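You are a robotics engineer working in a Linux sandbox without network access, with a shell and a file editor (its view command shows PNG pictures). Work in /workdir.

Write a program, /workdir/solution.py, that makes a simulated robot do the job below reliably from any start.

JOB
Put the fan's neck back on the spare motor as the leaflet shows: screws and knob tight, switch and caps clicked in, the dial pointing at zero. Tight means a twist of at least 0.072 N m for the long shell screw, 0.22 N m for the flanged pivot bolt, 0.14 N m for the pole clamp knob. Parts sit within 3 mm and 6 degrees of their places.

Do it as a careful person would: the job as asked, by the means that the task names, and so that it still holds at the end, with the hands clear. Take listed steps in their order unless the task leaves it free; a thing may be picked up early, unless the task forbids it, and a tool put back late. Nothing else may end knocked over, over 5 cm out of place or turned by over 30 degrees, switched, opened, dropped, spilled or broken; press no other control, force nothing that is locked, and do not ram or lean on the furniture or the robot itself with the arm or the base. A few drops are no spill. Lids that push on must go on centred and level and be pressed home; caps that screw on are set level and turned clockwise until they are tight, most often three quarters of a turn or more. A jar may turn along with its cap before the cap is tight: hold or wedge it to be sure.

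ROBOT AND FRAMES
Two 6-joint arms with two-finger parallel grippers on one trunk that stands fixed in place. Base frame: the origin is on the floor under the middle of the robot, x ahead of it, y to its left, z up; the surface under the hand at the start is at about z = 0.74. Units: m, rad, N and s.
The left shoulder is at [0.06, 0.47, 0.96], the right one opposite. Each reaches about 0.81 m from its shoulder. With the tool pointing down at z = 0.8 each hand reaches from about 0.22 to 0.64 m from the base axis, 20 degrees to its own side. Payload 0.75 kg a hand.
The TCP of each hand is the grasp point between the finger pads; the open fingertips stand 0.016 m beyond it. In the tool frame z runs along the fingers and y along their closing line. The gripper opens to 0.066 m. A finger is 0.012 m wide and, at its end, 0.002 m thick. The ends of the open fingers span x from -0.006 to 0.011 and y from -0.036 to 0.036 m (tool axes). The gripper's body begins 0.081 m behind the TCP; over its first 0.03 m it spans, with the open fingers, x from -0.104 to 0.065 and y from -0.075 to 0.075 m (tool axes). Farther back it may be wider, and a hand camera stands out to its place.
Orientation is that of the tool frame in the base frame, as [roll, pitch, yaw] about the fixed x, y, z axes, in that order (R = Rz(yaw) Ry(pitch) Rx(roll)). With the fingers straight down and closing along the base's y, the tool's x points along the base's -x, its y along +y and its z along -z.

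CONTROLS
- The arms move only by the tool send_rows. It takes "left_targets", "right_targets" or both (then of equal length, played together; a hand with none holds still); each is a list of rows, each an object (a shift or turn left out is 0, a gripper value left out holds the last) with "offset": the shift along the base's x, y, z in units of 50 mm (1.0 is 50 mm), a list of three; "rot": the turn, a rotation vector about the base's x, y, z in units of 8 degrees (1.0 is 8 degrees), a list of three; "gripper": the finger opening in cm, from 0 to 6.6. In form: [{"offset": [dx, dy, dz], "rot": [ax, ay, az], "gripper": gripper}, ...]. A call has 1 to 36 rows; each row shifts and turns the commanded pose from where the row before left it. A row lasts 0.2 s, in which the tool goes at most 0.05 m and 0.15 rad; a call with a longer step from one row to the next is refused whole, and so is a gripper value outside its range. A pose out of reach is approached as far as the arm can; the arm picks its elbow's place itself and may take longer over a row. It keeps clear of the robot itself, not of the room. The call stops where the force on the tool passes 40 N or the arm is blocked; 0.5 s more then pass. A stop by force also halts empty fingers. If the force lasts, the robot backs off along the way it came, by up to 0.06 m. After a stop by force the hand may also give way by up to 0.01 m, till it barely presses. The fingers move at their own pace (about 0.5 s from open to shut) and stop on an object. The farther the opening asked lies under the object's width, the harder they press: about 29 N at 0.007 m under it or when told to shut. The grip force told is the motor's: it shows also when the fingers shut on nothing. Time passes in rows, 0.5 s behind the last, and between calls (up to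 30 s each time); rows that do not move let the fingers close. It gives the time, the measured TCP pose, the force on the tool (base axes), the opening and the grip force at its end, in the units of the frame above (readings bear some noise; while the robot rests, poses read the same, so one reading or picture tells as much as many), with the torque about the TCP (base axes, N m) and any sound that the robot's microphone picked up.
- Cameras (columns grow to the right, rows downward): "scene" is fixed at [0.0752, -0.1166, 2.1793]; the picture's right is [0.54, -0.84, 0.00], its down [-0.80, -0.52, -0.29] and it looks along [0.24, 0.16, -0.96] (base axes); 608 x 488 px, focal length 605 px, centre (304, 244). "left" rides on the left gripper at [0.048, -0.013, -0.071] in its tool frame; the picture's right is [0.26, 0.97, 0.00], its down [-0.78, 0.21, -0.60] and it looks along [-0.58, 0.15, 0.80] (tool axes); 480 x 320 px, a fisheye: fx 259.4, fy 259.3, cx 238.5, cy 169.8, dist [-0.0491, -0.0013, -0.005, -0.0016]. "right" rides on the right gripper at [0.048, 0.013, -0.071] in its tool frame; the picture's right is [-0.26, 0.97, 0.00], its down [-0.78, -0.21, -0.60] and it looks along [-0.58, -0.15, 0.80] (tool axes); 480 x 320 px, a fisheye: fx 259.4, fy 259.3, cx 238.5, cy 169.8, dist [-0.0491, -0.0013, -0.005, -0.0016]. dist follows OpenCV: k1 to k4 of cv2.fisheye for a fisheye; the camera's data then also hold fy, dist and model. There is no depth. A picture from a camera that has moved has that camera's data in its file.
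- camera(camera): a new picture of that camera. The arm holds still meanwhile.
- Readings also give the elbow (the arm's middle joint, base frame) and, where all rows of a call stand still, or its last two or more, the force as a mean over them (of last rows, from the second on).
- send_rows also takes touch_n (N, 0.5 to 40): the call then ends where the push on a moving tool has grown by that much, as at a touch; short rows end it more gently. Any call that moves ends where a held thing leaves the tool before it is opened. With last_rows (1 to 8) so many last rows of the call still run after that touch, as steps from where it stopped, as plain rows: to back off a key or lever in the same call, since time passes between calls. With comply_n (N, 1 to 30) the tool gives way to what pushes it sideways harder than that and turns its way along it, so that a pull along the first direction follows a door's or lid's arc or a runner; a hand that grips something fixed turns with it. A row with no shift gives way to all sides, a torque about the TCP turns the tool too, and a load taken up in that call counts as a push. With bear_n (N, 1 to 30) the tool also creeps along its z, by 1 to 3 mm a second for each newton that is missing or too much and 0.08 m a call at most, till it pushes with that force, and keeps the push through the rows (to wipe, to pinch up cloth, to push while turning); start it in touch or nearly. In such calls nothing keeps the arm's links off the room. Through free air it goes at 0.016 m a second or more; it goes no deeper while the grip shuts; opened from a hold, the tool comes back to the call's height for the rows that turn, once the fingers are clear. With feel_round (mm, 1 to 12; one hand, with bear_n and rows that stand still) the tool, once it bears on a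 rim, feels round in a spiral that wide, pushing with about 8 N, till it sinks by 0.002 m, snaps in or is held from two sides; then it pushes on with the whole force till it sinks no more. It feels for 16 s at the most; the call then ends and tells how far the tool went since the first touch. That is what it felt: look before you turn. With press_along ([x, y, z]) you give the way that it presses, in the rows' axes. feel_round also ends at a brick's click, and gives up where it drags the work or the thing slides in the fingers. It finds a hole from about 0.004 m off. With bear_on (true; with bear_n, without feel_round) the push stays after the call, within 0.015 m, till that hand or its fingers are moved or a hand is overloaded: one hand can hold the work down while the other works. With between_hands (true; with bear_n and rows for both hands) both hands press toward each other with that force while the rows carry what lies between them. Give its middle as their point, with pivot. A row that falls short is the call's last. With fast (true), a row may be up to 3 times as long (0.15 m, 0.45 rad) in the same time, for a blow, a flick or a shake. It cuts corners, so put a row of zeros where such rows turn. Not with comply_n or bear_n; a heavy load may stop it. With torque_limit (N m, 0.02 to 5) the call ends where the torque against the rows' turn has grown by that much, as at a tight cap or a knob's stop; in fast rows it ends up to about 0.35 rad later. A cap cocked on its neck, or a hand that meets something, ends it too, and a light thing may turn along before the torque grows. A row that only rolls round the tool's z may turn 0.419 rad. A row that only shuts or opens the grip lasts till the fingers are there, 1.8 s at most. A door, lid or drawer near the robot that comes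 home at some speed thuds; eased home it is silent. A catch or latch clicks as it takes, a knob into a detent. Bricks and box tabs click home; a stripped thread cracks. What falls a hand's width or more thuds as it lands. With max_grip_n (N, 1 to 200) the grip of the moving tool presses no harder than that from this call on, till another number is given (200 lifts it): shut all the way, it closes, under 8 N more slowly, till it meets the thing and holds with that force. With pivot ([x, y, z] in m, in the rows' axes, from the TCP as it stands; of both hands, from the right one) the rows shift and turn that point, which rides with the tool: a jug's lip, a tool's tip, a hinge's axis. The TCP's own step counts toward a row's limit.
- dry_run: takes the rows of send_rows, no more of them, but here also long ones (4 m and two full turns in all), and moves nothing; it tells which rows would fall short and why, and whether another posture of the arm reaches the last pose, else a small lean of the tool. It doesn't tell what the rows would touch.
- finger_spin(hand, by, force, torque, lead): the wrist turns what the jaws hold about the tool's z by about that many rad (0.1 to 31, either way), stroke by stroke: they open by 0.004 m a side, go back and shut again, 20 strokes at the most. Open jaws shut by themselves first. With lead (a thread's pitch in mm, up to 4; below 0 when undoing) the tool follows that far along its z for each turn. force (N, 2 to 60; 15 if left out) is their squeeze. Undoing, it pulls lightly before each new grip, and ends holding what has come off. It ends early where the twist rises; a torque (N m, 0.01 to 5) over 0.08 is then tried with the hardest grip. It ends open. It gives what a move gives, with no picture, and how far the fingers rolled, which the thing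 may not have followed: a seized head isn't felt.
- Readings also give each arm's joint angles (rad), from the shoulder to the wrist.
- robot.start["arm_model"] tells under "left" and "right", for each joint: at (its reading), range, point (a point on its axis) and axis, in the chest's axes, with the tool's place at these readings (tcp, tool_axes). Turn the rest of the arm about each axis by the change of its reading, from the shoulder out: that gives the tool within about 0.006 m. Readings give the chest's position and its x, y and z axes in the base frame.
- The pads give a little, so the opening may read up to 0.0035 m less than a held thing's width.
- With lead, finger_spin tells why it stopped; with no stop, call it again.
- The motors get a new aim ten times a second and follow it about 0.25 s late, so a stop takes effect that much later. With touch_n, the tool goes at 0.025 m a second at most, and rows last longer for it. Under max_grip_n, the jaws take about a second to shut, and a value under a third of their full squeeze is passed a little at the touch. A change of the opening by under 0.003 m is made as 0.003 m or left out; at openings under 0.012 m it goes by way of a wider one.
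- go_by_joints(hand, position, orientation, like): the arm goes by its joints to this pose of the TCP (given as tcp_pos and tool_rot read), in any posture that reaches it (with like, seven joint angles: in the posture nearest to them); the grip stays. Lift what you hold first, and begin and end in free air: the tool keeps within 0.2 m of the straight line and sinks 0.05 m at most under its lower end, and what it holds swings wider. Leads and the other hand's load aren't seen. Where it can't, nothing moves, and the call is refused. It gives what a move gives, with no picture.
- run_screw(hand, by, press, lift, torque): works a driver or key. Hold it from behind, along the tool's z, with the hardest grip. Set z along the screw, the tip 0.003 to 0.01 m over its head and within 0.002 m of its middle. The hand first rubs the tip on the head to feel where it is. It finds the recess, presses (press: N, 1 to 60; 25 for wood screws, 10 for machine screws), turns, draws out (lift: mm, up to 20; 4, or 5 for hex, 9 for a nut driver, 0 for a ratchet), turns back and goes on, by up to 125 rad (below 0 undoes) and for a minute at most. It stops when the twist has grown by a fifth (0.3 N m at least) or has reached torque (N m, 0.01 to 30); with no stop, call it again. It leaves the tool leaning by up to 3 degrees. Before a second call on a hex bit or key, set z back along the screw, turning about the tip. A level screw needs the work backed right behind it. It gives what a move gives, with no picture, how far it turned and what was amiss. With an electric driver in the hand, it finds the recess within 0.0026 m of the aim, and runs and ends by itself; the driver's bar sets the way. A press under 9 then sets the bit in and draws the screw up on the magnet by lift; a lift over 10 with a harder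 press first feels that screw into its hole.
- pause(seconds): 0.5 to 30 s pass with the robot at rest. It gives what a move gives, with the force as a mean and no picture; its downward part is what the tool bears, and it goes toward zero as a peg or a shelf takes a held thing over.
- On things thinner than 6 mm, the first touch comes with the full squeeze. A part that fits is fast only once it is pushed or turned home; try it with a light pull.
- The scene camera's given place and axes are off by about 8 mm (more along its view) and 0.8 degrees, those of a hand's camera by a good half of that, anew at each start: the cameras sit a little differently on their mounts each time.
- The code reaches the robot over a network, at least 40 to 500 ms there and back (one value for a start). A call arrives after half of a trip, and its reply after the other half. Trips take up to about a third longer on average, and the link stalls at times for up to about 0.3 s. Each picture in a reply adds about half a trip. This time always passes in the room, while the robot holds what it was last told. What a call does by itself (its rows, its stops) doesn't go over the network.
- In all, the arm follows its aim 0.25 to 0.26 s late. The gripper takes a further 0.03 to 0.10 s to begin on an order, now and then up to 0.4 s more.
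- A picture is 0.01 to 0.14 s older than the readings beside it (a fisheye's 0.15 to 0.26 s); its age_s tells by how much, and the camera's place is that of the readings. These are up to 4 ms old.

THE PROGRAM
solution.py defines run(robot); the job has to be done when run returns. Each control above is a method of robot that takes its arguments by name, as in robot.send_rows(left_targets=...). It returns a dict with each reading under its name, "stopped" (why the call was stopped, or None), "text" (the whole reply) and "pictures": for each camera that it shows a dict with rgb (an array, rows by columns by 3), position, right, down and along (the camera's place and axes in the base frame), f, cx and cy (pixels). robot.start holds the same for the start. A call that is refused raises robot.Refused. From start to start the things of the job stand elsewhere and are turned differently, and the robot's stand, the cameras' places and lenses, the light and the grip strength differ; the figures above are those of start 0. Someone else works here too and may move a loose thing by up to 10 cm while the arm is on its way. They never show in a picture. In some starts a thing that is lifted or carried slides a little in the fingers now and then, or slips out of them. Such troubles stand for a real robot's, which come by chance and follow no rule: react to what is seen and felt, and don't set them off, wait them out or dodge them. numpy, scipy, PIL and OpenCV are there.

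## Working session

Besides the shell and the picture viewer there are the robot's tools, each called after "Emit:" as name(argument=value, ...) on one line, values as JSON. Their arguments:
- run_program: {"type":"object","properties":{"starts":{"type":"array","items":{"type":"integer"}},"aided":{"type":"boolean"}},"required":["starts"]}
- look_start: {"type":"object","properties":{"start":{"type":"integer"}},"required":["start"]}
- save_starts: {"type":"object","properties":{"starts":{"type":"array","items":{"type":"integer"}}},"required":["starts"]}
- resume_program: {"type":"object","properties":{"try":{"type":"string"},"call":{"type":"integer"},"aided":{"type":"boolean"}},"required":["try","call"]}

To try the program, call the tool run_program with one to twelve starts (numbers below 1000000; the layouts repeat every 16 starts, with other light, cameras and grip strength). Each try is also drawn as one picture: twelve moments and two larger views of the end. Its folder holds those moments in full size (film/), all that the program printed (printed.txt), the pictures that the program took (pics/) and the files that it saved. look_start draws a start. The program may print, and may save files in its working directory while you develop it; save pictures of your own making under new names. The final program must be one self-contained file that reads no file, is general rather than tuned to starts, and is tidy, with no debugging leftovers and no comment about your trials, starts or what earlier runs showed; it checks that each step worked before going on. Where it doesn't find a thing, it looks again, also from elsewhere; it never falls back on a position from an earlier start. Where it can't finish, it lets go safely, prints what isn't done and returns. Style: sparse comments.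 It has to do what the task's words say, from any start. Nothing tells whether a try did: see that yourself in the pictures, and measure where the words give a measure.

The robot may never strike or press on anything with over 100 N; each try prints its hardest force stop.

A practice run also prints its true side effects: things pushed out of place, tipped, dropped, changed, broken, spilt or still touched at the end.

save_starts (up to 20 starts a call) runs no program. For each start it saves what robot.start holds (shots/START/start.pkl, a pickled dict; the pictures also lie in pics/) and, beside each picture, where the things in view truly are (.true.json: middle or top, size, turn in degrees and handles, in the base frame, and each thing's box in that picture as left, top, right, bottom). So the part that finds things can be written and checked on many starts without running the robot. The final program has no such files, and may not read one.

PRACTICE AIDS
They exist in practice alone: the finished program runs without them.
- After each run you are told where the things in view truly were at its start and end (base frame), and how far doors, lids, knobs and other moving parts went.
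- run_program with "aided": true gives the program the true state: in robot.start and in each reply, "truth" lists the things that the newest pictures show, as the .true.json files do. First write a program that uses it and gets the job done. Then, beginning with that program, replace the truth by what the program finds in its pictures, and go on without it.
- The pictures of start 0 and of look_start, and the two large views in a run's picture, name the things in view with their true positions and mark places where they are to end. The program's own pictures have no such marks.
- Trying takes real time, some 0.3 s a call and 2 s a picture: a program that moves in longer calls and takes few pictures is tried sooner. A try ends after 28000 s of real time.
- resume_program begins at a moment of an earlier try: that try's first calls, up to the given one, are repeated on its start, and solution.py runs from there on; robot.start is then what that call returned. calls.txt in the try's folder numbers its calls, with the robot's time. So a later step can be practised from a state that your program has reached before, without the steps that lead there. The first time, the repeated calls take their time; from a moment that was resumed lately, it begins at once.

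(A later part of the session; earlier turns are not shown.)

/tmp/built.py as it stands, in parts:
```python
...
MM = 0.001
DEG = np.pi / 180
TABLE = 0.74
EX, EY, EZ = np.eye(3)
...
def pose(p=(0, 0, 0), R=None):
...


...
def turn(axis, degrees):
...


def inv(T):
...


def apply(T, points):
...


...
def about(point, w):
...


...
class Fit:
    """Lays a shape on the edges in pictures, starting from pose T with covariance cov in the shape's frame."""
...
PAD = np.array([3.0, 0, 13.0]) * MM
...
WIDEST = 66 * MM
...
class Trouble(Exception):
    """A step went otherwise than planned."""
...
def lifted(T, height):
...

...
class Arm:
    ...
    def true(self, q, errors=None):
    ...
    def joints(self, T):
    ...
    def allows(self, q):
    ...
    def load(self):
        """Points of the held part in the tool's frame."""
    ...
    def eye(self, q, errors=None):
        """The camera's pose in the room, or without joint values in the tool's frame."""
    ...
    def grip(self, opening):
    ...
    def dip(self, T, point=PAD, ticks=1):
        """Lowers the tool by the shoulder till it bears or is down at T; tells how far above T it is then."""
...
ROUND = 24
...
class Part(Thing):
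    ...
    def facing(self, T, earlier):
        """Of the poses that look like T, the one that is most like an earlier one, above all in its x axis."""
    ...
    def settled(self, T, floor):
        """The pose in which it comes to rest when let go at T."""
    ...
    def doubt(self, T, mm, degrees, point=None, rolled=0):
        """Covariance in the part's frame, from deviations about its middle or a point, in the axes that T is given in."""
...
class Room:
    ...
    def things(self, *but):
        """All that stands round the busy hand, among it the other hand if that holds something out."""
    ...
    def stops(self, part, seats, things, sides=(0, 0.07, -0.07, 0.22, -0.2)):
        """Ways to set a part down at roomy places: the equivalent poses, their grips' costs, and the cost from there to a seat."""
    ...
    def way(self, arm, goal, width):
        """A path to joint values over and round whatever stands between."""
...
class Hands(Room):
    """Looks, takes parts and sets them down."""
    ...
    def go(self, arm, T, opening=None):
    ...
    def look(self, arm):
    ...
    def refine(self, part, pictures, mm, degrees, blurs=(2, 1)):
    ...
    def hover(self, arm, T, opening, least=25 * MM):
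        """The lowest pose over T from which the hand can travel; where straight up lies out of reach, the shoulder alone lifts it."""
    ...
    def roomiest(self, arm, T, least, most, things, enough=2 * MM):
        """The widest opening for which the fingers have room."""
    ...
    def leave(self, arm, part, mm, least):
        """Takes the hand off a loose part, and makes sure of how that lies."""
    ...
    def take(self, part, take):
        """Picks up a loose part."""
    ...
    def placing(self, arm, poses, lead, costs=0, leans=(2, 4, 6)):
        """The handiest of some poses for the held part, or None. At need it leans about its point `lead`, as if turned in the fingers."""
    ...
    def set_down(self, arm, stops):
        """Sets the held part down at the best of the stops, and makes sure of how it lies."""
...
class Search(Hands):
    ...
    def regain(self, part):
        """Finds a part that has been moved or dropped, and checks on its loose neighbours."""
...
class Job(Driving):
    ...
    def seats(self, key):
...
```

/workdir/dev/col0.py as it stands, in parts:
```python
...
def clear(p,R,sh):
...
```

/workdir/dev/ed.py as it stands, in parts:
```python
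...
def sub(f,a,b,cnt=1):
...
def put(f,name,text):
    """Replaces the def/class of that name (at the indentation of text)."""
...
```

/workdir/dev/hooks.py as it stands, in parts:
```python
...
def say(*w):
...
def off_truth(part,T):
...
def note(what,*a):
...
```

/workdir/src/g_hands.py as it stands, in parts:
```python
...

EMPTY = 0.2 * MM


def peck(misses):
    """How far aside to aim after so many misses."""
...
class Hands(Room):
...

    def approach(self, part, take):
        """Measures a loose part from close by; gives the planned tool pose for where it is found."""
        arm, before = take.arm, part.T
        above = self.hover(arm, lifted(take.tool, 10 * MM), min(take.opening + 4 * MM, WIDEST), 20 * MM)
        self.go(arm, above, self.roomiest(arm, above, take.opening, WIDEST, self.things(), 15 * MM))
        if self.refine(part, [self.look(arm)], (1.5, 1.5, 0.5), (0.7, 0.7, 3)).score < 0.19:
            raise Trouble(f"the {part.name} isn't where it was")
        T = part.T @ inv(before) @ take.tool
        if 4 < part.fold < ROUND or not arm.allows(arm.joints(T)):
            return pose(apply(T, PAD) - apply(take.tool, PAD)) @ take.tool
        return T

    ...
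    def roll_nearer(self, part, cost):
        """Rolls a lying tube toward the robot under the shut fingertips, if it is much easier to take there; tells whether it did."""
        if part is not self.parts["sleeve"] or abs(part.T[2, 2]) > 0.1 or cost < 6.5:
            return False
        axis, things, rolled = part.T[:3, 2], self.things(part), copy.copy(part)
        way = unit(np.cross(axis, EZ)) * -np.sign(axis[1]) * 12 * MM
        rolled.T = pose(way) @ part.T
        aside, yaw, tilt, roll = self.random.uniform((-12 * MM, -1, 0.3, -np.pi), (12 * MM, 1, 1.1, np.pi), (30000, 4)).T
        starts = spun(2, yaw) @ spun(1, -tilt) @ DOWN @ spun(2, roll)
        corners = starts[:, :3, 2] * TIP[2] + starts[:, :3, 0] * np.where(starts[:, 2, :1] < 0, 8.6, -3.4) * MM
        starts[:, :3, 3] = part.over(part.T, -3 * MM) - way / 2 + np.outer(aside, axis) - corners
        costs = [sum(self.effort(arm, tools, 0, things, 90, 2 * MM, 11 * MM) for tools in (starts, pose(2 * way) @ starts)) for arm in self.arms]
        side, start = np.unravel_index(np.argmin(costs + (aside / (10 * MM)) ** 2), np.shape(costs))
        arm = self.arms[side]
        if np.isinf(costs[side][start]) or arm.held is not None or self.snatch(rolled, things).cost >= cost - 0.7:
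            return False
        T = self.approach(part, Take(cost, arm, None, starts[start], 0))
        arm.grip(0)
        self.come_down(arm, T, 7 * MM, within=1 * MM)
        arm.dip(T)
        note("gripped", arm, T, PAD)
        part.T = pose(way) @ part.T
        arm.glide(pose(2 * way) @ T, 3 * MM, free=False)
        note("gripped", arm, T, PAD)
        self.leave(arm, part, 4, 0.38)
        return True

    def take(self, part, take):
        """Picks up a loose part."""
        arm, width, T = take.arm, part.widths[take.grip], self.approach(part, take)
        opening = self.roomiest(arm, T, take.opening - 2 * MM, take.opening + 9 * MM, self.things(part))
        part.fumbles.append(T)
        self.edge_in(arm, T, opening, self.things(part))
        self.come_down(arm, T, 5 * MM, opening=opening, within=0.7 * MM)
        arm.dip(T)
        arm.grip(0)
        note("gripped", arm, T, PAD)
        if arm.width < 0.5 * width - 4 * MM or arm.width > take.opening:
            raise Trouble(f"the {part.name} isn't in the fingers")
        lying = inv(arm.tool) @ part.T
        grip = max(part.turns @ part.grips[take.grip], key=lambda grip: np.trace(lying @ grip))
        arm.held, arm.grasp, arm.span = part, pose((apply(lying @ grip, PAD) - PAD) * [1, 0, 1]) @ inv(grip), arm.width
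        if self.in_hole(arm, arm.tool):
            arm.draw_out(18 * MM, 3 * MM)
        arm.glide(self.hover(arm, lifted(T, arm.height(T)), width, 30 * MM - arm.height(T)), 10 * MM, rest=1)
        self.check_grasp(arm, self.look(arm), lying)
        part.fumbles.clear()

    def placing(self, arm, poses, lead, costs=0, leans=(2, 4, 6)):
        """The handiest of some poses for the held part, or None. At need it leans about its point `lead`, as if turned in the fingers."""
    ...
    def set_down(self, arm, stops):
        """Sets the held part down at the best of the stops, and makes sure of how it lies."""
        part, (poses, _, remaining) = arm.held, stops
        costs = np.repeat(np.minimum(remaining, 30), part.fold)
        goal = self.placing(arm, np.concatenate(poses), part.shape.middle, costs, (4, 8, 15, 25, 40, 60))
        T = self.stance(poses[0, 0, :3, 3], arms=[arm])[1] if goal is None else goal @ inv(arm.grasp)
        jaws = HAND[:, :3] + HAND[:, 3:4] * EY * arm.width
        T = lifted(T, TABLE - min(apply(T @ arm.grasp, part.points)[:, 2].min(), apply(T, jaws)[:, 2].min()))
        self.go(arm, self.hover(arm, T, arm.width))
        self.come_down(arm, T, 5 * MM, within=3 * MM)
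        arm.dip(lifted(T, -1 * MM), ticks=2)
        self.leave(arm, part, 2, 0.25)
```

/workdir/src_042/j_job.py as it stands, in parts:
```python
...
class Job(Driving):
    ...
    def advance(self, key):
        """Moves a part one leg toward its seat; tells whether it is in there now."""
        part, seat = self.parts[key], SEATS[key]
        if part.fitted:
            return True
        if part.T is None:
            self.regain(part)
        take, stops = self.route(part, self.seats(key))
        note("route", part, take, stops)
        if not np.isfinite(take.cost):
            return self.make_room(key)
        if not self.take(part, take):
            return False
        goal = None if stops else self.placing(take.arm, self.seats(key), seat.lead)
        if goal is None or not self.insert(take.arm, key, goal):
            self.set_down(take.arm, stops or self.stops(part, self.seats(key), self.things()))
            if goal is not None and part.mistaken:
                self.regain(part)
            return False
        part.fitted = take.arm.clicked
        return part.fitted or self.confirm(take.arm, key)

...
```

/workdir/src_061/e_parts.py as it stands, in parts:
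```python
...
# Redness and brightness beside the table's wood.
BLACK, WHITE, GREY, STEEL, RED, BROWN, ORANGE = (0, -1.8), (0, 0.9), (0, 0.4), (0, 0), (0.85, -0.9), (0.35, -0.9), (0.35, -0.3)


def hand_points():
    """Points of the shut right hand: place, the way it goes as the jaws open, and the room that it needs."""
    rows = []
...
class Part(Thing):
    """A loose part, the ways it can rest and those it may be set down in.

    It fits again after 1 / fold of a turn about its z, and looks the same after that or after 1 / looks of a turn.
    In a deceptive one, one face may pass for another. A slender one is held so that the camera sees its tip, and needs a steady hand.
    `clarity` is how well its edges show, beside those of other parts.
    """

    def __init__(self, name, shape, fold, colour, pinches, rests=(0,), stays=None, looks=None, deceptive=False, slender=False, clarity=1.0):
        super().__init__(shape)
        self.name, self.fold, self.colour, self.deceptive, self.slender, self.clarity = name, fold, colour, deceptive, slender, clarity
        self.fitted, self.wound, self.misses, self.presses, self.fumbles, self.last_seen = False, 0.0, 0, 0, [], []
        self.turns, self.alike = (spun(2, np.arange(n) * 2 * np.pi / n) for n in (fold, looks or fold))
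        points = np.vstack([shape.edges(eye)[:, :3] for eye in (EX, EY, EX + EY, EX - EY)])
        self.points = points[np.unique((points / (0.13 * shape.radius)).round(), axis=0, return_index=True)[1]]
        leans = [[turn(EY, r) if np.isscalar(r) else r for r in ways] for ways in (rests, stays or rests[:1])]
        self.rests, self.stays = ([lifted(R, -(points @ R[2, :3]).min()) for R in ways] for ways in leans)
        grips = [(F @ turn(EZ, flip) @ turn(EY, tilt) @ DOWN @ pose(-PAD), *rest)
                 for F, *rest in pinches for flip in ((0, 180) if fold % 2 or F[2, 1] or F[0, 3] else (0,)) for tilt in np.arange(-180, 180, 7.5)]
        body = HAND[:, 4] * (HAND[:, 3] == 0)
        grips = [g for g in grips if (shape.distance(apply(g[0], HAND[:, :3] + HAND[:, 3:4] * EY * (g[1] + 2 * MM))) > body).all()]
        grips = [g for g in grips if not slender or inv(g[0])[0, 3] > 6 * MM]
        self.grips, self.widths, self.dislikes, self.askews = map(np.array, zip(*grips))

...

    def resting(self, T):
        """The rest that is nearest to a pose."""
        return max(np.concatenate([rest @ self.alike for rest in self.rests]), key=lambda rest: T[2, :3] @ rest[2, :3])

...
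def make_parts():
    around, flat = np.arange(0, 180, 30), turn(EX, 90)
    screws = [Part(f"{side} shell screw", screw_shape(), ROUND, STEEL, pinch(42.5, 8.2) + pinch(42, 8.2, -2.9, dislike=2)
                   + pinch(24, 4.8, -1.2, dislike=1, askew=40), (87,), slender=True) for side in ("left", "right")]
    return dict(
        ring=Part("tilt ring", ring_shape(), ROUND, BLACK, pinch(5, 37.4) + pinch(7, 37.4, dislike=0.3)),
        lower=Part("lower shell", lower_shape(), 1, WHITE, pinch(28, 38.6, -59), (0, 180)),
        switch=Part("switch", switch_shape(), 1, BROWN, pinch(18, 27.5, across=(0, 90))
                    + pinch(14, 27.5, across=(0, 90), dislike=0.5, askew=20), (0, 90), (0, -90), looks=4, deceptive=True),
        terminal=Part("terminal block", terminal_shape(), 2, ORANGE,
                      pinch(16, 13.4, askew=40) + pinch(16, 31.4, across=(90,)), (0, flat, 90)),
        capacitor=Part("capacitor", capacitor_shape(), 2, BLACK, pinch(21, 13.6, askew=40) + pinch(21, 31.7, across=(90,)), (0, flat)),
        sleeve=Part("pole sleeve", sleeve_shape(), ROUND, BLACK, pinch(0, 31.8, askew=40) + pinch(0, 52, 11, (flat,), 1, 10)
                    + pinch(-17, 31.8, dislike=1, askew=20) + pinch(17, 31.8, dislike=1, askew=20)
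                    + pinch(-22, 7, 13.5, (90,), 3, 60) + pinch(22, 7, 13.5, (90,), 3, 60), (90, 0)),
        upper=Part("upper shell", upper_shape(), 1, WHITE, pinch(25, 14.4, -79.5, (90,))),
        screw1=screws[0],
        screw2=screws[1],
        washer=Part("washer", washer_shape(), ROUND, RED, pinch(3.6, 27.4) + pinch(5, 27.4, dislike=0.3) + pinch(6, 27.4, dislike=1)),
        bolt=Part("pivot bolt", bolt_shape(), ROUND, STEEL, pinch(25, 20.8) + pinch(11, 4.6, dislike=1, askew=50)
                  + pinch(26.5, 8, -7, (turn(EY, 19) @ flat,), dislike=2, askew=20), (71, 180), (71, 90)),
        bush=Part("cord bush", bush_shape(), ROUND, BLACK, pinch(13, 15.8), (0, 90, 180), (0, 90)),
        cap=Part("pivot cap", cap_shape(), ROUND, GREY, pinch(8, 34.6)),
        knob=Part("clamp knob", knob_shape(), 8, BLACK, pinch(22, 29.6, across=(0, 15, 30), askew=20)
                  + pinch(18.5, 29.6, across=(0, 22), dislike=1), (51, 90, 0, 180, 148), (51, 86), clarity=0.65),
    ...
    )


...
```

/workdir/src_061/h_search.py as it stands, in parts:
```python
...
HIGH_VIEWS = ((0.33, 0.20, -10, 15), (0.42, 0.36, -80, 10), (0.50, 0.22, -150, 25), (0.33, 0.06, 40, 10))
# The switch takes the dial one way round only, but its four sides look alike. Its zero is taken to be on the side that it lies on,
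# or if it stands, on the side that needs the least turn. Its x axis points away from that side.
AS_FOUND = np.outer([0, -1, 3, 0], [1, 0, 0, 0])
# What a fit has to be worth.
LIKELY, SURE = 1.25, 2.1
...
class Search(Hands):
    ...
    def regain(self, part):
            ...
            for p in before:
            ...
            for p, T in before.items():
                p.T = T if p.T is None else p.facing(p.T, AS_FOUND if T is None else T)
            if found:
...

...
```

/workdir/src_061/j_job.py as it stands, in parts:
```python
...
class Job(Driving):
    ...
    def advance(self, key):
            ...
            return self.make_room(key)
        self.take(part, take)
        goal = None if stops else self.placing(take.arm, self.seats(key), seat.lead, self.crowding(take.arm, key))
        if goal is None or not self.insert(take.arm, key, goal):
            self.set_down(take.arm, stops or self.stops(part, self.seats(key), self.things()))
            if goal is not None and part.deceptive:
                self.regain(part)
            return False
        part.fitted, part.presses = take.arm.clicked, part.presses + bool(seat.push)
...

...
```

```bash
cd /workdir/dev; export OMP_NUM_THREADS=1 OPENBLAS_NUM_THREADS=1 PYTHONPATH=.:$PYTHONPATH
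grep -n "self.take(\|deceptive\|AS_FOUND\|set_down(" ../src/*.py | cut -c1-190
cat > /tmp/e1.py <<'EOF'
from ed import *
sub('h','''# The switch takes the dial one way round only, but its four sides look alike. Its zero is taken to be on the side that it lies on,
# or if it stands, on the side that needs the least turn. Its x axis points away from that side.
AS_FOUND = np.outer([0, -1, 3, 0], [1, 0, 0, 0])
''','')
sub('e','''(0.35, -0.9), (0.35, -0.3)
''','''(0.35, -0.9), (0.35, -0.3)
# The switch takes the dial one way round only, but its four sides look alike. Its zero is taken to be on the side that it lies on,
# or if it stands, on the side that needs the least turn. Its x axis points away from that side.
AS_FOUND = np.outer([0, -1, 3, 0], [1, 0, 0, 0])
''')
sub('e',"    In a deceptive one, one face may pass for another. A slender one","    Turned by one of its `disguises`, it may pass for itself. A slender one")
sub('e',"looks=None, deceptive=False, slender=False","looks=None, disguises=(), slender=False")
sub('e',"self.name, self.fold, self.colour, self.deceptive, self.slender, self.clarity = name, fold, colour, deceptive, slender, clarity",
        "self.name, self.fold, self.colour, self.disguises, self.slender, self.clarity = name, fold, colour, disguises, slender, clarity")
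sub('e',"self.fitted, self.wound, self.misses, self.presses, self.fumbles, self.last_seen = False, 0.0, 0, 0, [], []",
        "self.fitted, self.wound, self.misses, self.presses, self.fumbles, self.last_seen, self.first_taken = False, 0.0, 0, 0, [], [], None")
sub('e','''    def resting(self, T):''','''    def correct(self, believed, T):
        """Takes it to lie at T, and to have been misread all along if that isn't the believed pose."""
        undo = np.eye(4) if self.first_taken is None else self.first_taken @ inv(believed)
        self.T = self.facing(T, inv(undo) @ AS_FOUND)
        if self.first_taken is not None:
            self.first_taken = undo @ self.T

    def resting(self, T):''')
sub('e',"looks=4, deceptive=True),","looks=4, disguises=tumbles),")
sub('e','''    around, flat = np.arange(0, 180, 30), turn(EX, 90)
''','''    around, flat = np.arange(0, 180, 30), turn(EX, 90)
    tumbles = [about(EZ * 13.85 * MM, axis * 90 * DEG) for axis in (EX, -EX, EY, -EY, 2 * EX)]
''')
put('g','approach','''
    def misread(self, part, picture, score):
        """Whether a picture shows a part better in one of its disguises; if so, its pose is put right."""
        guesses = [T for T in (part.T @ disguise for disguise in part.disguises) if T[2, 2] > -0.5]
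        fits = [Fit(part.shape, T, part.doubt(T, *CLOSE_DOUBT), [picture], self.things(part), (2, 1)) for T in guesses]
        better = [fit for fit in fits if fit.count > 20 and fit.score > max(1.15 * score, 0.25)]
        note("misread", score, np.array([fit.score for fit in fits]) * 100)
        if better:
            part.correct(part.T, max(better, key=lambda fit: fit.score).T)
        return bool(better)

    def approach(self, part, take):
        """Measures a loose part from close by; gives the planned tool pose for where it is found, or None if it lies another way."""
        arm, before = take.arm, part.T
        above = self.hover(arm, lifted(take.tool, 10 * MM), min(take.opening + 4 * MM, WIDEST), 20 * MM)
        self.go(arm, above, self.roomiest(arm, above, take.opening, WIDEST, self.things(), 15 * MM))
        picture = self.look(arm)
        score = self.refine(part, [picture], *CLOSE_DOUBT).score
        if score < 0.19:
            raise Trouble(f"the {part.name} isn't where it was")
        if self.misread(part, picture, score):
            return None
        T = part.T @ inv(before) @ take.tool
        if 4 < part.fold < ROUND or not arm.allows(arm.joints(T)):
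            return pose(apply(T, PAD) - apply(take.tool, PAD)) @ take.tool
        return T
''')
sub('g','EMPTY = 0.2 * MM\n','EMPTY = 0.2 * MM\n# How far a loose part may be off when it is seen from close by, in millimetres and degrees.\nCLOSE_DOUBT = (1.5, 1.5, 0.5), (0.7, 0.7, 3)\n')
sub('g','''        """Picks up a loose part."""
        arm, width, T = take.arm, part.widths[take.grip], self.approach(part, take)
''','''        """Picks up a loose part, unless it proves to lie another way than planned for; tells whether it did."""
        arm, width, T = take.arm, part.widths[take.grip], self.approach(part, take)
        if T is None:
            return False
''')
sub('g','''        arm.dip(T)
        arm.grip(0)
        note("gripped", arm, T, PAD)
''','''        arm.dip(T)
        arm.grip(0)
        note("gripped", arm, T, PAD)
        if part.first_taken is None:
            part.first_taken = part.T
''')
sub('g','''        part.fumbles.clear()
''','''        part.fumbles.clear()
        return True
''')
sub('g','''"""Sets the held part down at the best of the stops, and makes sure of how it lies."""''','''"""Sets the held part down at the best of the stops, and makes sure of how it lies; gives the pose in which it was let go."""''')
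sub('g','''        self.leave(arm, part, 2, 0.25)''','''        released = arm.tool @ arm.grasp
        self.leave(arm, part, 2, 0.25)
        return released''')
sub('h',"p.facing(p.T, AS_FOUND if T is None else T)","p.facing(p.T, AS_FOUND if T is None or p.first_taken is None else T)")
sub('j','''        self.take(part, take)
        goal = None if stops else self.placing(take.arm, self.seats(key)''','''        if not self.take(part, take):
            return False
        goal = None if stops else self.placing(take.arm, self.seats(key)''')
sub('j','''            self.set_down(take.arm, stops or self.stops(part, self.seats(key), self.things()))
            if goal is not None and part.deceptive:
                self.regain(part)
''','''            released = self.set_down(take.arm, stops or self.stops(part, self.seats(key), self.things()))
            if goal is not None and part.disguises:
                self.regain(part)
                part.correct(released, part.T)
''')
sub('j','''        self.take(part, take)
        poses, there, _ =''','''        if not self.take(part, take):
            return False
        poses, there, _ =''')
EOF
python /tmp/e1.py; diff -r ../src_061 ../src | head -150; cat hooks.py | head -90
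```

```text
../src/e_parts.py:45:    In a deceptive one, one face may pass for another. A slender one is held so that the camera sees its tip, and needs a steady hand.
../src/e_parts.py:49:    def __init__(self, name, shape, fold, colour, pinches, rests=(0,), stays=None, looks=None, deceptive=False, slender=False, clarity=1.0):
../src/e_parts.py:51:        self.name, self.fold, self.colour, self.deceptive, self.slender, self.clarity = name, fold, colour, deceptive, slender, clarity
../src/e_parts.py:113:                    + pinch(14, 27.5, across=(0, 90), dislike=0.5, askew=20), (0, 90), (0, -90), looks=4, deceptive=True),
../src/g_hands.py:316:    def set_down(self, arm, stops):
../src/h_search.py:8:AS_FOUND = np.outer([0, -1, 3, 0], [1, 0, 0, 0])
../src/h_search.py:196:                part.T, part.sure = part.facing(leaning.T if leaning.score > 1.2 * fit.score else fit.T, AS_FOUND), worth > SURE
../src/h_search.py:250:        part.T, part.sure = (part.facing(guesses[0], AS_FOUND), worth > SURE) if worth > LIKELY else (before, False)
../src/h_search.py:388:                p.T = T if p.T is None else p.facing(p.T, AS_FOUND if T is None else T)
../src/j_job.py:133:        self.take(part, take)
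../src/j_job.py:136:            self.set_down(take.arm, stops or self.stops(part, self.seats(key), self.things()))
../src/j_job.py:137:            if goal is not None and part.deceptive:
../src/j_job.py:152:        self.take(part, take)
../src/j_job.py:154:        self.set_down(take.arm, (poses, there, 3 * (poses[:, 0, 2, 2] != part.stays[0][2, 2])))
../src/j_job.py:214:                self.set_down(arm, self.stops(arm.held, seats, self.things()))
../src/j_job.py:233:                self.take(driver, take)
../src/j_job.py:236:                    self.set_down(take.arm, stops or self.stops(driver, homes, self.things()))
../src/j_job.py:302:                    self.set_down(arm, self.stops(arm.held, arm.held.T[None], self.things()))
diff -r ../src_061/e_parts.py ../src/e_parts.py
7a8,10
> # The switch takes the dial one way round only, but its four sides look alike. Its zero is taken to be on the side that it lies on,
> # or if it stands, on the side that needs the least turn. Its x axis points away from that side.
> AS_FOUND = np.outer([0, -1, 3, 0], [1, 0, 0, 0])
45c48
<     In a deceptive one, one face may pass for another. A slender one is held so that the camera sees its tip, and needs a steady hand.
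---
>     Turned by one of its `disguises`, it may pass for itself. A slender one is held so that the camera sees its tip, and needs a steady hand.
49c52
<     def __init__(self, name, shape, fold, colour, pinches, rests=(0,), stays=None, looks=None, deceptive=False, slender=False, clarity=1.0):
---
>     def __init__(self, name, shape, fold, colour, pinches, rests=(0,), stays=None, looks=None, disguises=(), slender=False, clarity=1.0):
51,52c54,55
<         self.name, self.fold, self.colour, self.deceptive, self.slender, self.clarity = name, fold, colour, deceptive, slender, clarity
<         self.fitted, self.wound, self.misses, self.presses, self.fumbles, self.last_seen = False, 0.0, 0, 0, [], []
---
>         self.name, self.fold, self.colour, self.disguises, self.slender, self.clarity = name, fold, colour, disguises, slender, clarity
>         self.fitted, self.wound, self.misses, self.presses, self.fumbles, self.last_seen, self.first_taken = False, 0.0, 0, 0, [], [], None
68a72,78
>     def correct(self, believed, T):
>         """Takes it to lie at T, and to have been misread all along if that isn't the believed pose."""
>         undo = np.eye(4) if self.first_taken is None else self.first_taken @ inv(believed)
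>         self.T = self.facing(T, inv(undo) @ AS_FOUND)
>         if self.first_taken is not None:
>             self.first_taken = undo @ self.T
> 
106a117
>     tumbles = [about(EZ * 13.85 * MM, axis * 90 * DEG) for axis in (EX, -EX, EY, -EY, 2 * EX)]
113c124
<                     + pinch(14, 27.5, across=(0, 90), dislike=0.5, askew=20), (0, 90), (0, -90), looks=4, deceptive=True),
---
>                     + pinch(14, 27.5, across=(0, 90), dislike=0.5, askew=20), (0, 90), (0, -90), looks=4, disguises=tumbles),
diff -r ../src_061/g_hands.py ../src/g_hands.py
5a6,7
> # How far a loose part may be off when it is seen from close by, in millimetres and degrees.
> CLOSE_DOUBT = (1.5, 1.5, 0.5), (0.7, 0.7, 3)
196a199,208
>     def misread(self, part, picture, score):
>         """Whether a picture shows a part better in one of its disguises; if so, its pose is put right."""
>         guesses = [T for T in (part.T @ disguise for disguise in part.disguises) if T[2, 2] > -0.5]
>         fits = [Fit(part.shape, T, part.doubt(T, *CLOSE_DOUBT), [picture], self.things(part), (2, 1)) for T in guesses]
>         better = [fit for fit in fits if fit.count > 20 and fit.score > max(1.15 * score, 0.25)]
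>         note("misread", score, np.array([fit.score for fit in fits]) * 100)
>         if better:
>             part.correct(part.T, max(better, key=lambda fit: fit.score).T)
>         return bool(better)
> 
198c210
<         """Measures a loose part from close by; gives the planned tool pose for where it is found."""
---
>         """Measures a loose part from close by; gives the planned tool pose for where it is found, or None if it lies another way."""
202c214,216
<         if self.refine(part, [self.look(arm)], (1.5, 1.5, 0.5), (0.7, 0.7, 3)).score < 0.19:
---
>         picture = self.look(arm)
>         score = self.refine(part, [picture], *CLOSE_DOUBT).score
>         if score < 0.19:
203a218,219
>         if self.misread(part, picture, score):
>             return None
244c260
<         """Picks up a loose part."""
---
>         """Picks up a loose part, unless it proves to lie another way than planned for; tells whether it did."""
245a262,263
>         if T is None:
>             return False
252a271,272
>         if part.first_taken is None:
>             part.first_taken = part.T
262a283
>         return True
317c338
<         """Sets the held part down at the best of the stops, and makes sure of how it lies."""
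---
>         """Sets the held part down at the best of the stops, and makes sure of how it lies; gives the pose in which it was let go."""
326a348
>         released = arm.tool @ arm.grasp
327a350
>         return released
diff -r ../src_061/h_search.py ../src/h_search.py
6,8d5
< # The switch takes the dial one way round only, but its four sides look alike. Its zero is taken to be on the side that it lies on,
< # or if it stands, on the side that needs the least turn. Its x axis points away from that side.
< AS_FOUND = np.outer([0, -1, 3, 0], [1, 0, 0, 0])
388c385
<                 p.T = T if p.T is None else p.facing(p.T, AS_FOUND if T is None else T)
---
>                 p.T = T if p.T is None else p.facing(p.T, AS_FOUND if T is None or p.first_taken is None else T)
diff -r ../src_061/j_job.py ../src/j_job.py
133c133,134
<         self.take(part, take)
---
>         if not self.take(part, take):
>             return False
136,137c137,138
<             self.set_down(take.arm, stops or self.stops(part, self.seats(key), self.things()))
<             if goal is not None and part.deceptive:
---
>             released = self.set_down(take.arm, stops or self.stops(part, self.seats(key), self.things()))
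>             if goal is not None and part.disguises:
138a140
>                 part.correct(released, part.T)
152c154,155
<         self.take(part, take)
---
>         if not self.take(part, take):
>             return False


import pickle,time,os,traceback,re
np.set_printoptions(linewidth=220,suppress=True,precision=1)
cv2.setNumThreads(1)
class Spy:
    def __init__(s,r,n=0): s.r=r; s.start=r.start; s.Refused=r.Refused; s.n=n; s.last=r.start; s.truth=r.start.get('truth'); s.f=open('calls.pkl','wb'); pickle.dump((n,'start',{},r.start),s.f)
    def merge(s,new):
        if new: s.truth=[t for t in s.truth or [] if t['name'] not in [u['name'] for u in new]]+list(new)
    def __getattr__(s,name):
        if name.startswith('__'): raise AttributeError(name)
        def call(**k):
            if time.time()-T0>CFG.get('limit',2400) or s.n-CFG.get('mark',s.n)>CFG.get('calls',260): raise SystemExit('limit')
            r=getattr(s.r,name)(**k); s.n+=1; s.merge(r.get('truth'))
            pickle.dump((s.n,name,k,{a:b for a,b in r.items() if a!='truth' or name=='camera'}),s.f)
            if 'clock' in r:
                s.last=r; t=[l for l in r['text'].split('\n') if l and not re.match(r'(head pan|left_|right_|chest|clock|truth|stops so|left joints allow|right joints allow)',l)]
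                if t: say('TEXT',*t)
            return r
        return call
LOGF=None; SPY=None; JOB=None; T0=time.time()
def fmt(v): return ','.join('%.1f'%x for x in np.ravel(v))
def say(*w):
    print(SPY.n,'%.0fs'%SPY.last['clock'],*[fmt(x) if isinstance(x,np.ndarray) else '%.2f'%x if isinstance(x,float) else x for x in w],file=LOGF,flush=True)
def crop(p,part,T,name,others=()):
    X=apply(inv(p.T)@T,part.shape.middle[None]); k=min(6,150/(max(part.shape.radius*1.1,0.03)/norm(X)*260)); c=p.project(X)[0]
    M=np.array([[-k,0,150+k*c[0]],[0,-k,150+k*c[1]]]); im=cv2.warpAffine(p.rgb[:,:,::-1].copy(),M,(300,300),flags=cv2.INTER_CUBIC); E=p.visible(part.shape,T,list(others),3)
    for q in (p.trace(E,T)[0]@M[:,:2].T+M[:,2] if len(E) else ()): cv2.circle(im,tuple(np.round(q*8).astype(int)),5,(255,255,0),-1,cv2.LINE_AA,3)
    cv2.putText(im,'%d %s'%(SPY.n,name),(3,14),0,0.5,(0,255,0),1); cv2.imwrite('ov/%04d_%s.jpg'%(SPY.n,name.replace(' ','_')),im)
def true_of(part):
    if not SPY.truth: return None
    if part is JOB.driver: return [t for t in SPY.truth if 'driver' in t['name']]
    key=[k for k,p in JOB.parts.items() if p is part][0]; c=[t for t in SPY.truth if NAMES.get(t['name'],'screw' if 'shell screw' in t['name'] else '')==key.rstrip('12')]
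    return c
def off_truth(part,T):
    c=true_of(part)
    if not c: return ''
    m=apply(true_bench(SPY.truth)@inv(JOB.bench.T)@T,part.shape.middle); t=min(c,key=lambda t:norm(m-t['centre']))
    return 'est-true %s tilt %.0f/%s yaw %.0f/%s'%(fmt((m-t['centre'])*1000),angle(T[:3,2],EZ),t['tilt'],heading(T[:3,0]),t['yaw'])
def note(what,*a):
    if what in('refine','grasp'):
        part,pics,fit=a[:3]; T=a[3] if len(a)>3 else part.T; m=part.shape.middle
        say(what,part.name,'n',fit.count,'score',fit.score,'moved',(apply(fit.T,m)-apply(T,m))*1000,rotvec(fit.T[:3,:3]@T[:3,:3].T)/DEG,off_truth(part,fit.T),*a[4:])
        crop(pics[-1],part,fit.T,what+' '+part.name,JOB.things(part))
    elif what in('settled','gripped','sink','press','inserted'):
        arm,T,pt=a; d=apply(arm.tool,pt)-apply(T,pt); j=arm.jacobian(arm.q,pt)[:3,1]
        if what=='settled': d[:2]-=j[:2]/j[2]*d[2]
        if what in('sink','press'): return print('   %s %s Fz%.0f;'%(what[0],fmt(d*1000) if what=='sink' else '%.1f'%((arm.tool[2,3]-TABLE)*1000),arm.force[2]),end='',file=LOGF)
        say(what,d*1000,'rot',rotvec(arm.tool[:3,:3]@T[:3,:3].T)/DEG,'F',arm.force,'w %.1f z %.1f'%(arm.width*1000,(arm.tool[2,3]-TABLE)*1000))
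    elif what=='shot': CFG.get('extra') and crop(a[0].picture(),a[1],a[1].T,'shot '+a[1].name,JOB.things(a[1]))
    elif what in('found','fingers','screw'): pass
    elif what=='route':
        part,take,stops=a; say(what,part.name,float(take.cost),*([take.arm.side,'via' if stops else 'direct','tilt %.0f slope %.0f w %.0f open %.0f'%(angle(take.tool[:3,2],-EZ),take.tool[2,1]/DEG,part.widths[take.grip]*1e3,take.opening*1e3)] if take.arm else []))
    elif what=='key': CFG['key']=a[0]
    elif what=='snapshot': snapshot(a[0])
    elif what=='stroke':
        arm,pt=a[:2]; a=(0,*a); key=CFG['key']; part=JOB.parts[key]; c=true_of(part); t=min(c,key=lambda t:norm((true_bench(SPY.truth)@inv(JOB.bench.T)@part.T)[:3,3]-t['centre'])) if c else {}
        say(what,'q5 %.2f w %.1f Fz %.0f'%(arm.q[5],arm.width*1000,arm.force[2]),(apply(arm.tool,pt)-apply(JOB.seat_of(key),EZ*SEATS[key].thread.head))*1000,'tw %.2f'%arm.twist(),t.get('centre'),t.get('yaw'),*[' '.join('%d'%round(x) for x in v) for v in a[3:]])
    elif what=='picture':
        arm=a[0]
        if CFG.get('extra') and arm.held is not None:
            p=arm.picture(); crop(p,arm.held,arm.tool@arm.grasp,'at '+arm.held.name,JOB.things()); say('held',off_truth(arm.held,arm.tool@arm.grasp))
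    else: say(what,*a)
ARMKEYS=('errors','doubt','sightings','aim','way','lag','grasp','span')
def snapshot(key):
    J=JOB; pickle.dump(dict(n=SPY.n,start=SPY.start,truth=SPY.truth,bench=J.bench.T,driver=J.driver.T,memo=(J.meeting,J.collar_grip,{k:p.wound for k,p in J.parts.items()}),leaflet=J.leaflet.T,busy=J.arms.index(J.busy or J.arms[0]),parts={k:(p.T,p.sure,p.fitted) for k,p in J.parts.items()},arms=[{k:getattr(a,k) for k in ARMKEYS} for a in J.arms],held=[[k for k,p in dict(J.parts,driver=J.driver).items() if p is a.held] for a in J.arms]),open('state_%s.pkl'%key,'wb'))
    CFG['mark']=SPY.n; say('STEP',key,'real %.0f cpu %.0f'%(time.time()-T0,time.process_time()))
def _locked(old):
    import fcntl,ctypes
    def new(self,pictures,*a):
        with open('/tmp/locate%d.lock'%(os.getpid()%2),'w') as f:
            fcntl.flock(f,fcntl.LOCK_EX); r=old(self,pictures,*a)
            for p in (pictures if isinstance(pictures,list) else a[0]): p.maps={}
            ctypes.CDLL(None).malloc_trim(0); return r
    return new
for _n in('locate','register'): setattr(Search,_n,_locked(getattr(Search,_n)))
def begin(robot):
    global LOGF,SPY,JOB
    CFG.update(CFG.get('by',{}).get(int(os.getcwd().split('start')[-1].split('_')[0]),{}))
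    os.makedirs('ov',exist_ok=True); LOGF=open('log.txt','w'); SPY=Spy(robot)
    if CFG.get('state'):
        S=pickle.load(open('/workdir/runs/%s/state_%s.pkl'%CFG['state'],'rb')); SPY.start=S['start']; SPY.n=S['n']; SPY.truth=S.get('truth'); SPY.merge(robot.start.get('truth'))
    JOB=Job(SPY)
    if CFG.get('state'):
        JOB.bench.T=S['bench']; JOB.driver.T=S.get('driver',JOB.bench.T@DRIVER_HOLE)
        JOB.leaflet.T,JOB.leaflet.sure,JOB.busy=S['leaflet'],True,JOB.arms[S['busy']]
        for k,v in S['parts'].items(): JOB.parts[k].T,JOB.parts[k].sure,JOB.parts[k].fitted=v
        for a,d in zip(JOB.arms,S['arms']): a.__dict__.update(d); a.read(robot.start)
        for a,h in zip(JOB.arms,S['held']): a.held=dict(JOB.parts,driver=JOB.driver)[h[0]] if h else None
        if len(S.get('memo') or ())==3:
```

```bash
cd /workdir/dev; export OMP_NUM_THREADS=1 OPENBLAS_NUM_THREADS=1 PYTHONPATH=.:$PYTHONPATH
python - <<'EOF'
import json,glob
for n in range(16):
    fs=glob.glob('/workdir/shots/%d/**/*scene.true.json'%n,recursive=True)
    if not fs: print(n,'-'); continue
    d=json.load(open(fs[0])); L=d if isinstance(d,list) else [v for v in d.values() if isinstance(v,list)][0]
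    print(n,[(t.get('tilt'),t.get('yaw'),t.get('centre')) for t in L if 'switch' in t['name']])
EOF
sed -n 90,120p hooks.py
```

```text
0 [(90, -71.0, [0.507, 0.049, 0.754])]
1 [(0, -48.0, [0.479, -0.04, 0.771])]
2 [(90, -151.0, [0.462, 0.123, 0.754])]
3 [(90, 141.0, [0.426, 0.125, 0.754])]
4 [(90, -4.0, [0.482, 0.164, 0.754])]
5 [(90, 62.0, [0.474, -0.046, 0.754])]
6 [(90, -143.0, [0.416, 0.143, 0.754])]
7 [(90, 90.0, [0.518, 0.112, 0.754])]
8 [(90, 52.0, [0.474, 0.119, 0.754])]
9 [(90, 4.0, [0.438, 0.2, 0.754])]
10 [(90, -23.0, [0.467, -0.017, 0.754])]
11 [(90, 128.0, [0.478, 0.143, 0.754])]
12 [(90, 153.0, [0.498, 0.118, 0.754])]
13 [(90, -2.0, [0.484, -0.085, 0.754])]
14 [(90, -173.0, [0.473, 0.048, 0.754])]
15 [(90, -146.0, [0.451, 0.046, 0.754])]
        if len(S.get('memo') or ())==3:
            JOB.meeting,JOB.collar_grip,w=S['memo']
            for k in w: JOB.parts[k].wound=w[k]
    return JOB
def run(robot):
    job=begin(robot)
    try: main(job)
    except (Exception,SystemExit): say(traceback.format_exc()); print(traceback.format_exc()[-200:])
    snapshot('end'); SPY.f.close()
```

```bash
cd /workdir/dev; export OMP_NUM_THREADS=1 OPENBLAS_NUM_THREADS=1 PYTHONPATH=.:$PYTHONPATH
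cat >> m_job.py <<'EOF'
def deceive(job,pick,blind=False):
    p=job.parts['switch']; T=max((p.T@d for d in p.disguises),key=pick); p.T=p.facing(p.settled(T,TABLE),AS_FOUND); p.last_seen=[p.T]
    say('DECEIVED',off_truth(p,p.T))
    if blind: Hands.misread=lambda *a: False
def stood(job,blind=False): deceive(job,lambda T:T[2,2],blind)
def laid(job): deceive(job,lambda T:-abs(T[2,2])+0.1*T[0,2])
EOF
python mk.py m_job.py "dict(limit=1500, calls=500, steps=['ring','lower','switch'], by={612:dict(first='stood(job)'),13:dict(first='stood(job,True)'),1:dict(first='laid(job)'),9:dict(first='laid(job)')})"
```

```text
(no output)
```

Emit:
run_program(starts=[612,13,1,9], aided=true)

```text
start 612: the program ran to its end; ended at 363 s after 208 calls; force stops 0; side effects: none; picture: runs/063_start612/film.png
truly, at the start (base frame, m): toothed tilt ring middle [0.348, -0.101, 0.744], turned -146.0 degrees; lower neck shell middle [0.429, 0.473, 0.757], turned 18.0 degrees; black capacitor middle [0.302, 0.246, 0.755], turned -19.0 degrees; orange terminal block middle [0.466, -0.066, 0.752], turned -158.0 degrees; black pole sleeve middle [0.285, 0.352, 0.756], turned -16.0 degrees; upper neck shell middle [0.46, 0.652, 0.758], turned 91.0 degrees; red fibre washer middle [0.329, -0.028, 0.742], turned -75.0 degrees; rotary speed switch middle [0.483, 0.164, 0.754], turned -4.0 degrees; long shell screw middle [0.555, 0.13, 0.766], turned -90.0 degrees; flanged pivot bolt middle [0.313, 0.07, 0.747], turned -145.0 degrees; grey pivot cap middle [0.411, 0.038, 0.747], turned 62.0 degrees; pointer dial middle [0.399, 0.107, 0.751], turned -79.0 degrees; rubber cord bush middle [0.532, 0.241, 0.749], turned -175.0 degrees; pole clamp knob middle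 [0.507, 0.113, 0.753], turned -10.0 degrees; yellow cross screwdriver middle [0.519, -0.025, 0.848], turned 83.0 degrees; new propeller middle [0.368, -0.416, 0.757], turned -40.0 degrees
truly, at the end (base frame, m): lower neck shell middle [0.429, 0.331, 0.803], turned -90.0 degrees; black capacitor middle [0.302, 0.246, 0.755], turned -19.0 degrees; orange terminal block middle [0.466, -0.066, 0.752], turned -158.0 degrees; black pole sleeve middle [0.285, 0.352, 0.756], turned -16.0 degrees; upper neck shell middle [0.46, 0.652, 0.758], turned 91.0 degrees; red fibre washer middle [0.329, -0.028, 0.742], turned -75.0 degrees; rotary speed switch middle [0.437, 0.331, 0.827], turned -90.0 degrees; flanged pivot bolt middle [0.313, 0.07, 0.747], turned -145.0 degrees; grey pivot cap middle [0.411, 0.038, 0.747], turned 62.0 degrees; pointer dial middle [0.399, 0.107, 0.751], turned -79.0 degrees; rubber cord bush middle [0.532, 0.241, 0.749], turned -175.0 degrees; pole clamp knob middle [0.507, 0.113, 0.753], turned -10.0 degrees; black guard pin middle [0.391, -0.61, 0.876], turned -90.0 degrees; new propeller middle [0.368, -0.416, 0.757], turned -40.0 degrees; cracked propeller middle [0.458, -0.729, 0.874], turned -70.0 degrees; small rear guard middle [0.465, -0.72, 0.855], turned -90.0 degrees

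start 13: the program ran to its end; ended at 524 s after 384 calls; force stops 0; side effects: none; picture: runs/063_start13/film.png
truly, at the start (base frame, m): toothed tilt ring middle [0.695, -0.307, 0.744], turned -5.0 degrees; lower neck shell middle [0.494, 0.167, 0.757], turned -82.0 degrees; black capacitor middle [0.384, -0.395, 0.755], turned 152.0 degrees; orange terminal block middle [0.328, 0.12, 0.752], turned 139.0 degrees; black pole sleeve middle [0.663, -0.205, 0.756], turned -48.0 degrees; upper neck shell middle [0.404, 0.382, 0.758], turned 144.0 degrees; red fibre washer middle [0.334, -0.329, 0.742], turned -103.0 degrees; rotary speed switch middle [0.484, -0.085, 0.754], turned -2.0 degrees; flanged pivot bolt middle [0.66, -0.266, 0.747], turned -81.0 degrees; grey pivot cap middle [0.385, -0.243, 0.747], turned 70.0 degrees; pointer dial middle [0.501, -0.264, 0.751], turned 38.0 degrees; pole clamp knob middle [0.482, -0.19, 0.753], turned 154.0 degrees; yellow cross screwdriver middle [0.519, -0.325, 0.848], turned 83.0 degrees
truly, at the end (base frame, m): toothed tilt ring middle [0.51, 0.031, 0.802], turned -21.0 degrees; lower neck shell middle [0.429, 0.031, 0.803], turned -91.0 degrees; black capacitor middle [0.384, -0.395, 0.755], turned 152.0 degrees; orange terminal block middle [0.328, 0.12, 0.752], turned 139.0 degrees; black pole sleeve middle [0.663, -0.205, 0.756], turned -48.0 degrees; upper neck shell middle [0.404, 0.382, 0.758], turned 144.0 degrees; red fibre washer middle [0.334, -0.329, 0.742], turned -103.0 degrees; rotary speed switch middle [0.437, 0.031, 0.827], turned -92.0 degrees; long shell screw middle [0.555, -0.142, 0.766], turned -90.0 degrees; long shell screw middle [0.555, -0.17, 0.766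], turned -90.0 degrees; grey pivot cap middle [0.385, -0.243, 0.747], turned 70.0 degrees; pointer dial middle [0.501, -0.264, 0.751], turned 38.0 degrees; rubber cord bush middle [0.521, -0.136, 0.749], turned 126.0 degrees; pole clamp knob middle [0.482, -0.19, 0.753], turned 154.0 degrees; yellow cross screwdriver middle [0.519, -0.325, 0.848], turned 83.0 degrees; new propeller middle [0.368, -0.716, 0.757], turned -40.0 degrees

start 1: the program ran to its end; ended at 373 s after 236 calls; force stops 0; side effects: none; picture: runs/063_start1/film.png
truly, at the start (base frame, m): toothed tilt ring middle [0.448, -0.105, 0.744], turned -165.0 degrees; lower neck shell middle [0.401, 0.296, 0.757], turned -85.0 degrees; black capacitor middle [0.558, 0.041, 0.755], turned 132.0 degrees; orange terminal block middle [0.471, 0.212, 0.752], turned 23.0 degrees; black pole sleeve middle [0.307, 0.102, 0.756], turned -17.0 degrees; upper neck shell middle [0.347, 0.461, 0.758], turned 145.0 degrees; red fibre washer middle [0.292, -0.098, 0.742], turned -89.0 degrees; rotary speed switch middle [0.479, -0.04, 0.771], turned -48.0 degrees; long shell screw middle [0.555, -0.042, 0.766], turned -90.0 degrees; long shell screw middle [0.555, -0.07, 0.766], turned -90.0 degrees; flanged pivot bolt middle [0.35, -0.188, 0.747], turned -29.0 degrees; grey pivot cap middle [0.451, -0.181, 0.747], turned 91.0 degrees; pointer dial middle [0.366, -0.121, 0.751], turned -176.0 degrees; rubber cord bush middle [0.457, 0.024, 0.749], turned -122.0 degrees; pole clamp knob middle [0.592, -0.212, 0.753], turned -6.0 degrees; yellow cross screwdriver middle [0.519, -0.225, 0.848], turned 83.0 degrees
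truly, at the end (base frame, m): toothed tilt ring middle [0.51, 0.13, 0.802], turned -75.0 degrees; lower neck shell middle [0.43, 0.129, 0.803], turned -89.0 degrees; black capacitor middle [0.558, 0.041, 0.755], turned 132.0 degrees; orange terminal block middle [0.471, 0.212, 0.752], turned 23.0 degrees; black pole sleeve middle [0.307, 0.102, 0.756], turned -17.0 degrees; upper neck shell middle [0.347, 0.461, 0.758], turned 145.0 degrees; red fibre washer middle [0.292, -0.098, 0.742], turned -89.0 degrees; rotary speed switch middle [0.439, 0.129, 0.827], turned -89.0 degrees; long shell screw middle [0.555, -0.042, 0.766], turned -90.0 degrees; long shell screw middle [0.555, -0.07, 0.766], turned -90.0 degrees; flanged pivot bolt middle [0.35, -0.188, 0.747], turned -29.0 degrees; grey pivot cap middle [0.451, -0.181, 0.747], turned 91.0 degrees; pointer dial middle [0.366, -0.121, 0.751], turned -176.0 degrees; rubber cord bush middle [0.457, 0.024, 0.749], turned -122.0 degrees; new propeller middle [0.368, -0.616, 0.757], turned -40.0 degrees; yellow cross screwdriver middle [0.519, -0.225, 0.848], turned 83.0 degrees

start 9: the program ran to its end; ended at 404 s after 247 calls; force stops 0; side effects: none; picture: runs/063_start9/film.png
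truly, at the start (base frame, m): toothed tilt ring middle [0.367, -0.167, 0.744], turned 95.0 degrees; lower neck shell middle [0.396, 0.461, 0.757], turned -82.0 degrees; black capacitor middle [0.578, 0.051, 0.755], turned -94.0 degrees; orange terminal block middle [0.487, -0.168, 0.752], turned -123.0 degrees; black pole sleeve middle [0.356, 0.361, 0.756], turned 87.0 degrees; upper neck shell middle [0.419, 0.655, 0.758], turned -67.0 degrees; red fibre washer middle [0.328, -0.03, 0.742], turned -77.0 degrees; rotary speed switch middle [0.438, 0.2, 0.754], turned 4.0 degrees; long shell screw middle [0.505, 0.08, 0.766], turned -90.0 degrees; flanged pivot bolt middle [0.264, -0.096, 0.747], turned 158.0 degrees; grey pivot cap middle [0.296, 0.083, 0.747], turned 63.0 degrees; pointer dial middle [0.425, 0.108, 0.751], turned -66.0 degrees; rubber cord bush middle [0.477, 0.011, 0.749], turned -108.0 degrees; pole clamp knob middle [0.578, -0.035, 0.753], turned 175.0 degrees; yellow cross screwdriver middle [0.469, -0.075, 0.848], turned 83.0 degrees; new propeller middle [0.318, -0.466, 0.757], turned -40.0 degrees
truly, at the end (base frame, m): toothed tilt ring middle [0.46, 0.28, 0.802], turned 110.0 degrees; lower neck shell middle [0.379, 0.281, 0.803], turned -90.0 degrees; black capacitor middle [0.578, 0.051, 0.755], turned -94.0 degrees; orange terminal block middle [0.487, -0.168, 0.752], turned -123.0 degrees; black pole sleeve middle [0.356, 0.361, 0.756], turned 87.0 degrees; upper neck shell middle [0.419, 0.655, 0.758], turned -67.0 degrees; red fibre washer middle [0.328, -0.03, 0.742], turned -77.0 degrees; rotary speed switch middle [0.387, 0.281, 0.827], turned -90.0 degrees; long shell screw middle [0.505, 0.08, 0.766], turned -90.0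 degrees; flanged pivot bolt middle [0.264, -0.096, 0.747], turned 158.0 degrees; grey pivot cap middle [0.296, 0.083, 0.747], turned 63.0 degrees; pointer dial middle [0.425, 0.108, 0.751], turned -66.0 degrees; rubber cord bush middle [0.477, 0.011, 0.749], turned -108.0 degrees; pole clamp knob middle [0.578, -0.035, 0.753], turned 175.0 degrees; black guard pin middle [0.341, -0.66, 0.876], turned -90.0 degrees; new propeller middle [0.318, -0.466, 0.757], turned -40.0 degrees
```

```bash
cd /workdir; for s in 612 13 1 9; do echo == $s; cat runs/063_start$s/printed.txt; grep -a "DECEIVED\|misread\|TROUBLE\|FAILED\|RESULT switch\|route switch" runs/063_start$s/log.txt | cut -c1-160; done
```

```text
== 612
80 185s DECEIVED est-true -17.1,1.1,16.8 tilt 0/90 yaw -97/-4.0
85 205s misread 0.58 
121 251s misread 0.47 
148 283s route switch 0.01 left direct tilt 0 slope 0 w 28 open 34
151 287s misread 0.28 27.2,45.4,28.4,29.1
151 287s route switch 0.03 left via tilt 1 slope 1 w 28 open 34
154 292s misread 0.42 28.2,26.9,32.1,29.6
175 314s route switch 2.18 left direct tilt 45 slope -0 w 28 open 34
179 326s misread 0.62 40.3,38.7,43.9,57.4
206 359s RESULT switch est-true 1.1,-1.3,-0.2 tilt 0/0 yaw -92/-90.0
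== 13
73 135s DECEIVED est-true -16.3,0.7,16.7 tilt 0/90 yaw -92/-2.0
145 252s route switch 0.35 right direct tilt 15 slope 0 w 28 open 34
327 441s route switch 0.01 right via tilt 1 slope -1 w 28 open 34
353 480s route switch 1.99 right direct tilt 45 slope 0 w 28 open 34
382 519s RESULT switch est-true 2.1,0.5,-0.4 tilt 0/0 yaw -91/-92.0
== 1
75 147s DECEIVED est-true 12.0,11.0,-16.8 tilt 90/0 yaw 142/-48.0
80 186s misread 0.59 
112 224s misread 0.47 
149 267s misread 0.58 
185 304s route switch 0.17 right via tilt 8 slope -0 w 28 open 34
190 318s misread 0.34 31.4,32.4,51.1,32.0
190 318s route switch 0.79 left direct tilt 22 slope 0 w 28 open 34
195 331s misread 0.57 32.0,33.5,45.2,43.1
234 369s RESULT switch est-true -0.8,1.5,-0.9 tilt 0/0 yaw -90/-89.0
== 9
80 178s DECEIVED est-true -16.2,-17.9,0.2 tilt 90/90 yaw 31/4.0
85 194s misread 0.41 
111 232s misread 0.48 
157 281s misread 0.59 
186 312s route switch 2.19 left direct tilt 45 slope 0 w 28 open 34
189 320s misread 0.34 49.0,28.6,32.2,40.2
189 320s route switch 1.20 left via tilt 12 slope 11 w 28 open 38
192 330s misread 0.40 27.1,25.4,24.2,26.6
212 352s route switch 2.11 left direct tilt 45 slope -0 w 28 open 34
216 365s misread 0.62 37.9,37.7,41.4,54.4
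245 399s RESULT switch est-true 0.3,-0.9,-0.4 tilt 1/0 yaw -90/-90.0
```

```bash
cd /workdir/dev; export OMP_NUM_THREADS=1 OPENBLAS_NUM_THREADS=1 PYTHONPATH=.:$PYTHONPATH
python mk.py final; python unused.py ../solution.py; timeout 300 python smoke.py 2>&1 | tail -12; cd ..; cp -r src src_064; cp solution.py final_064.py; wc solution.py; awk 'length>150' solution.py | wc -l; rm -f runs/063_*/calls.pkl; df -h /workdir | tail -1
```

```text
local edges {'eye'}
unused __add__
attrs set()
never passed visible apart
never passed settle tries
never passed trim within
never passed showing count
never passed viewpoints count
never passed move_aside obstacles
2786 lines; longest 148
True 141
True 70
Trouble the right shell screw doesn't get tight 276
True 25
False 21
Trouble the pivot bolt doesn't get tight 509
None 27
Trouble the clamp knob doesn't get tight 365
  2786  18803 146947 solution.py
0
/dev/vda        252G   21G   61G  26% /
```

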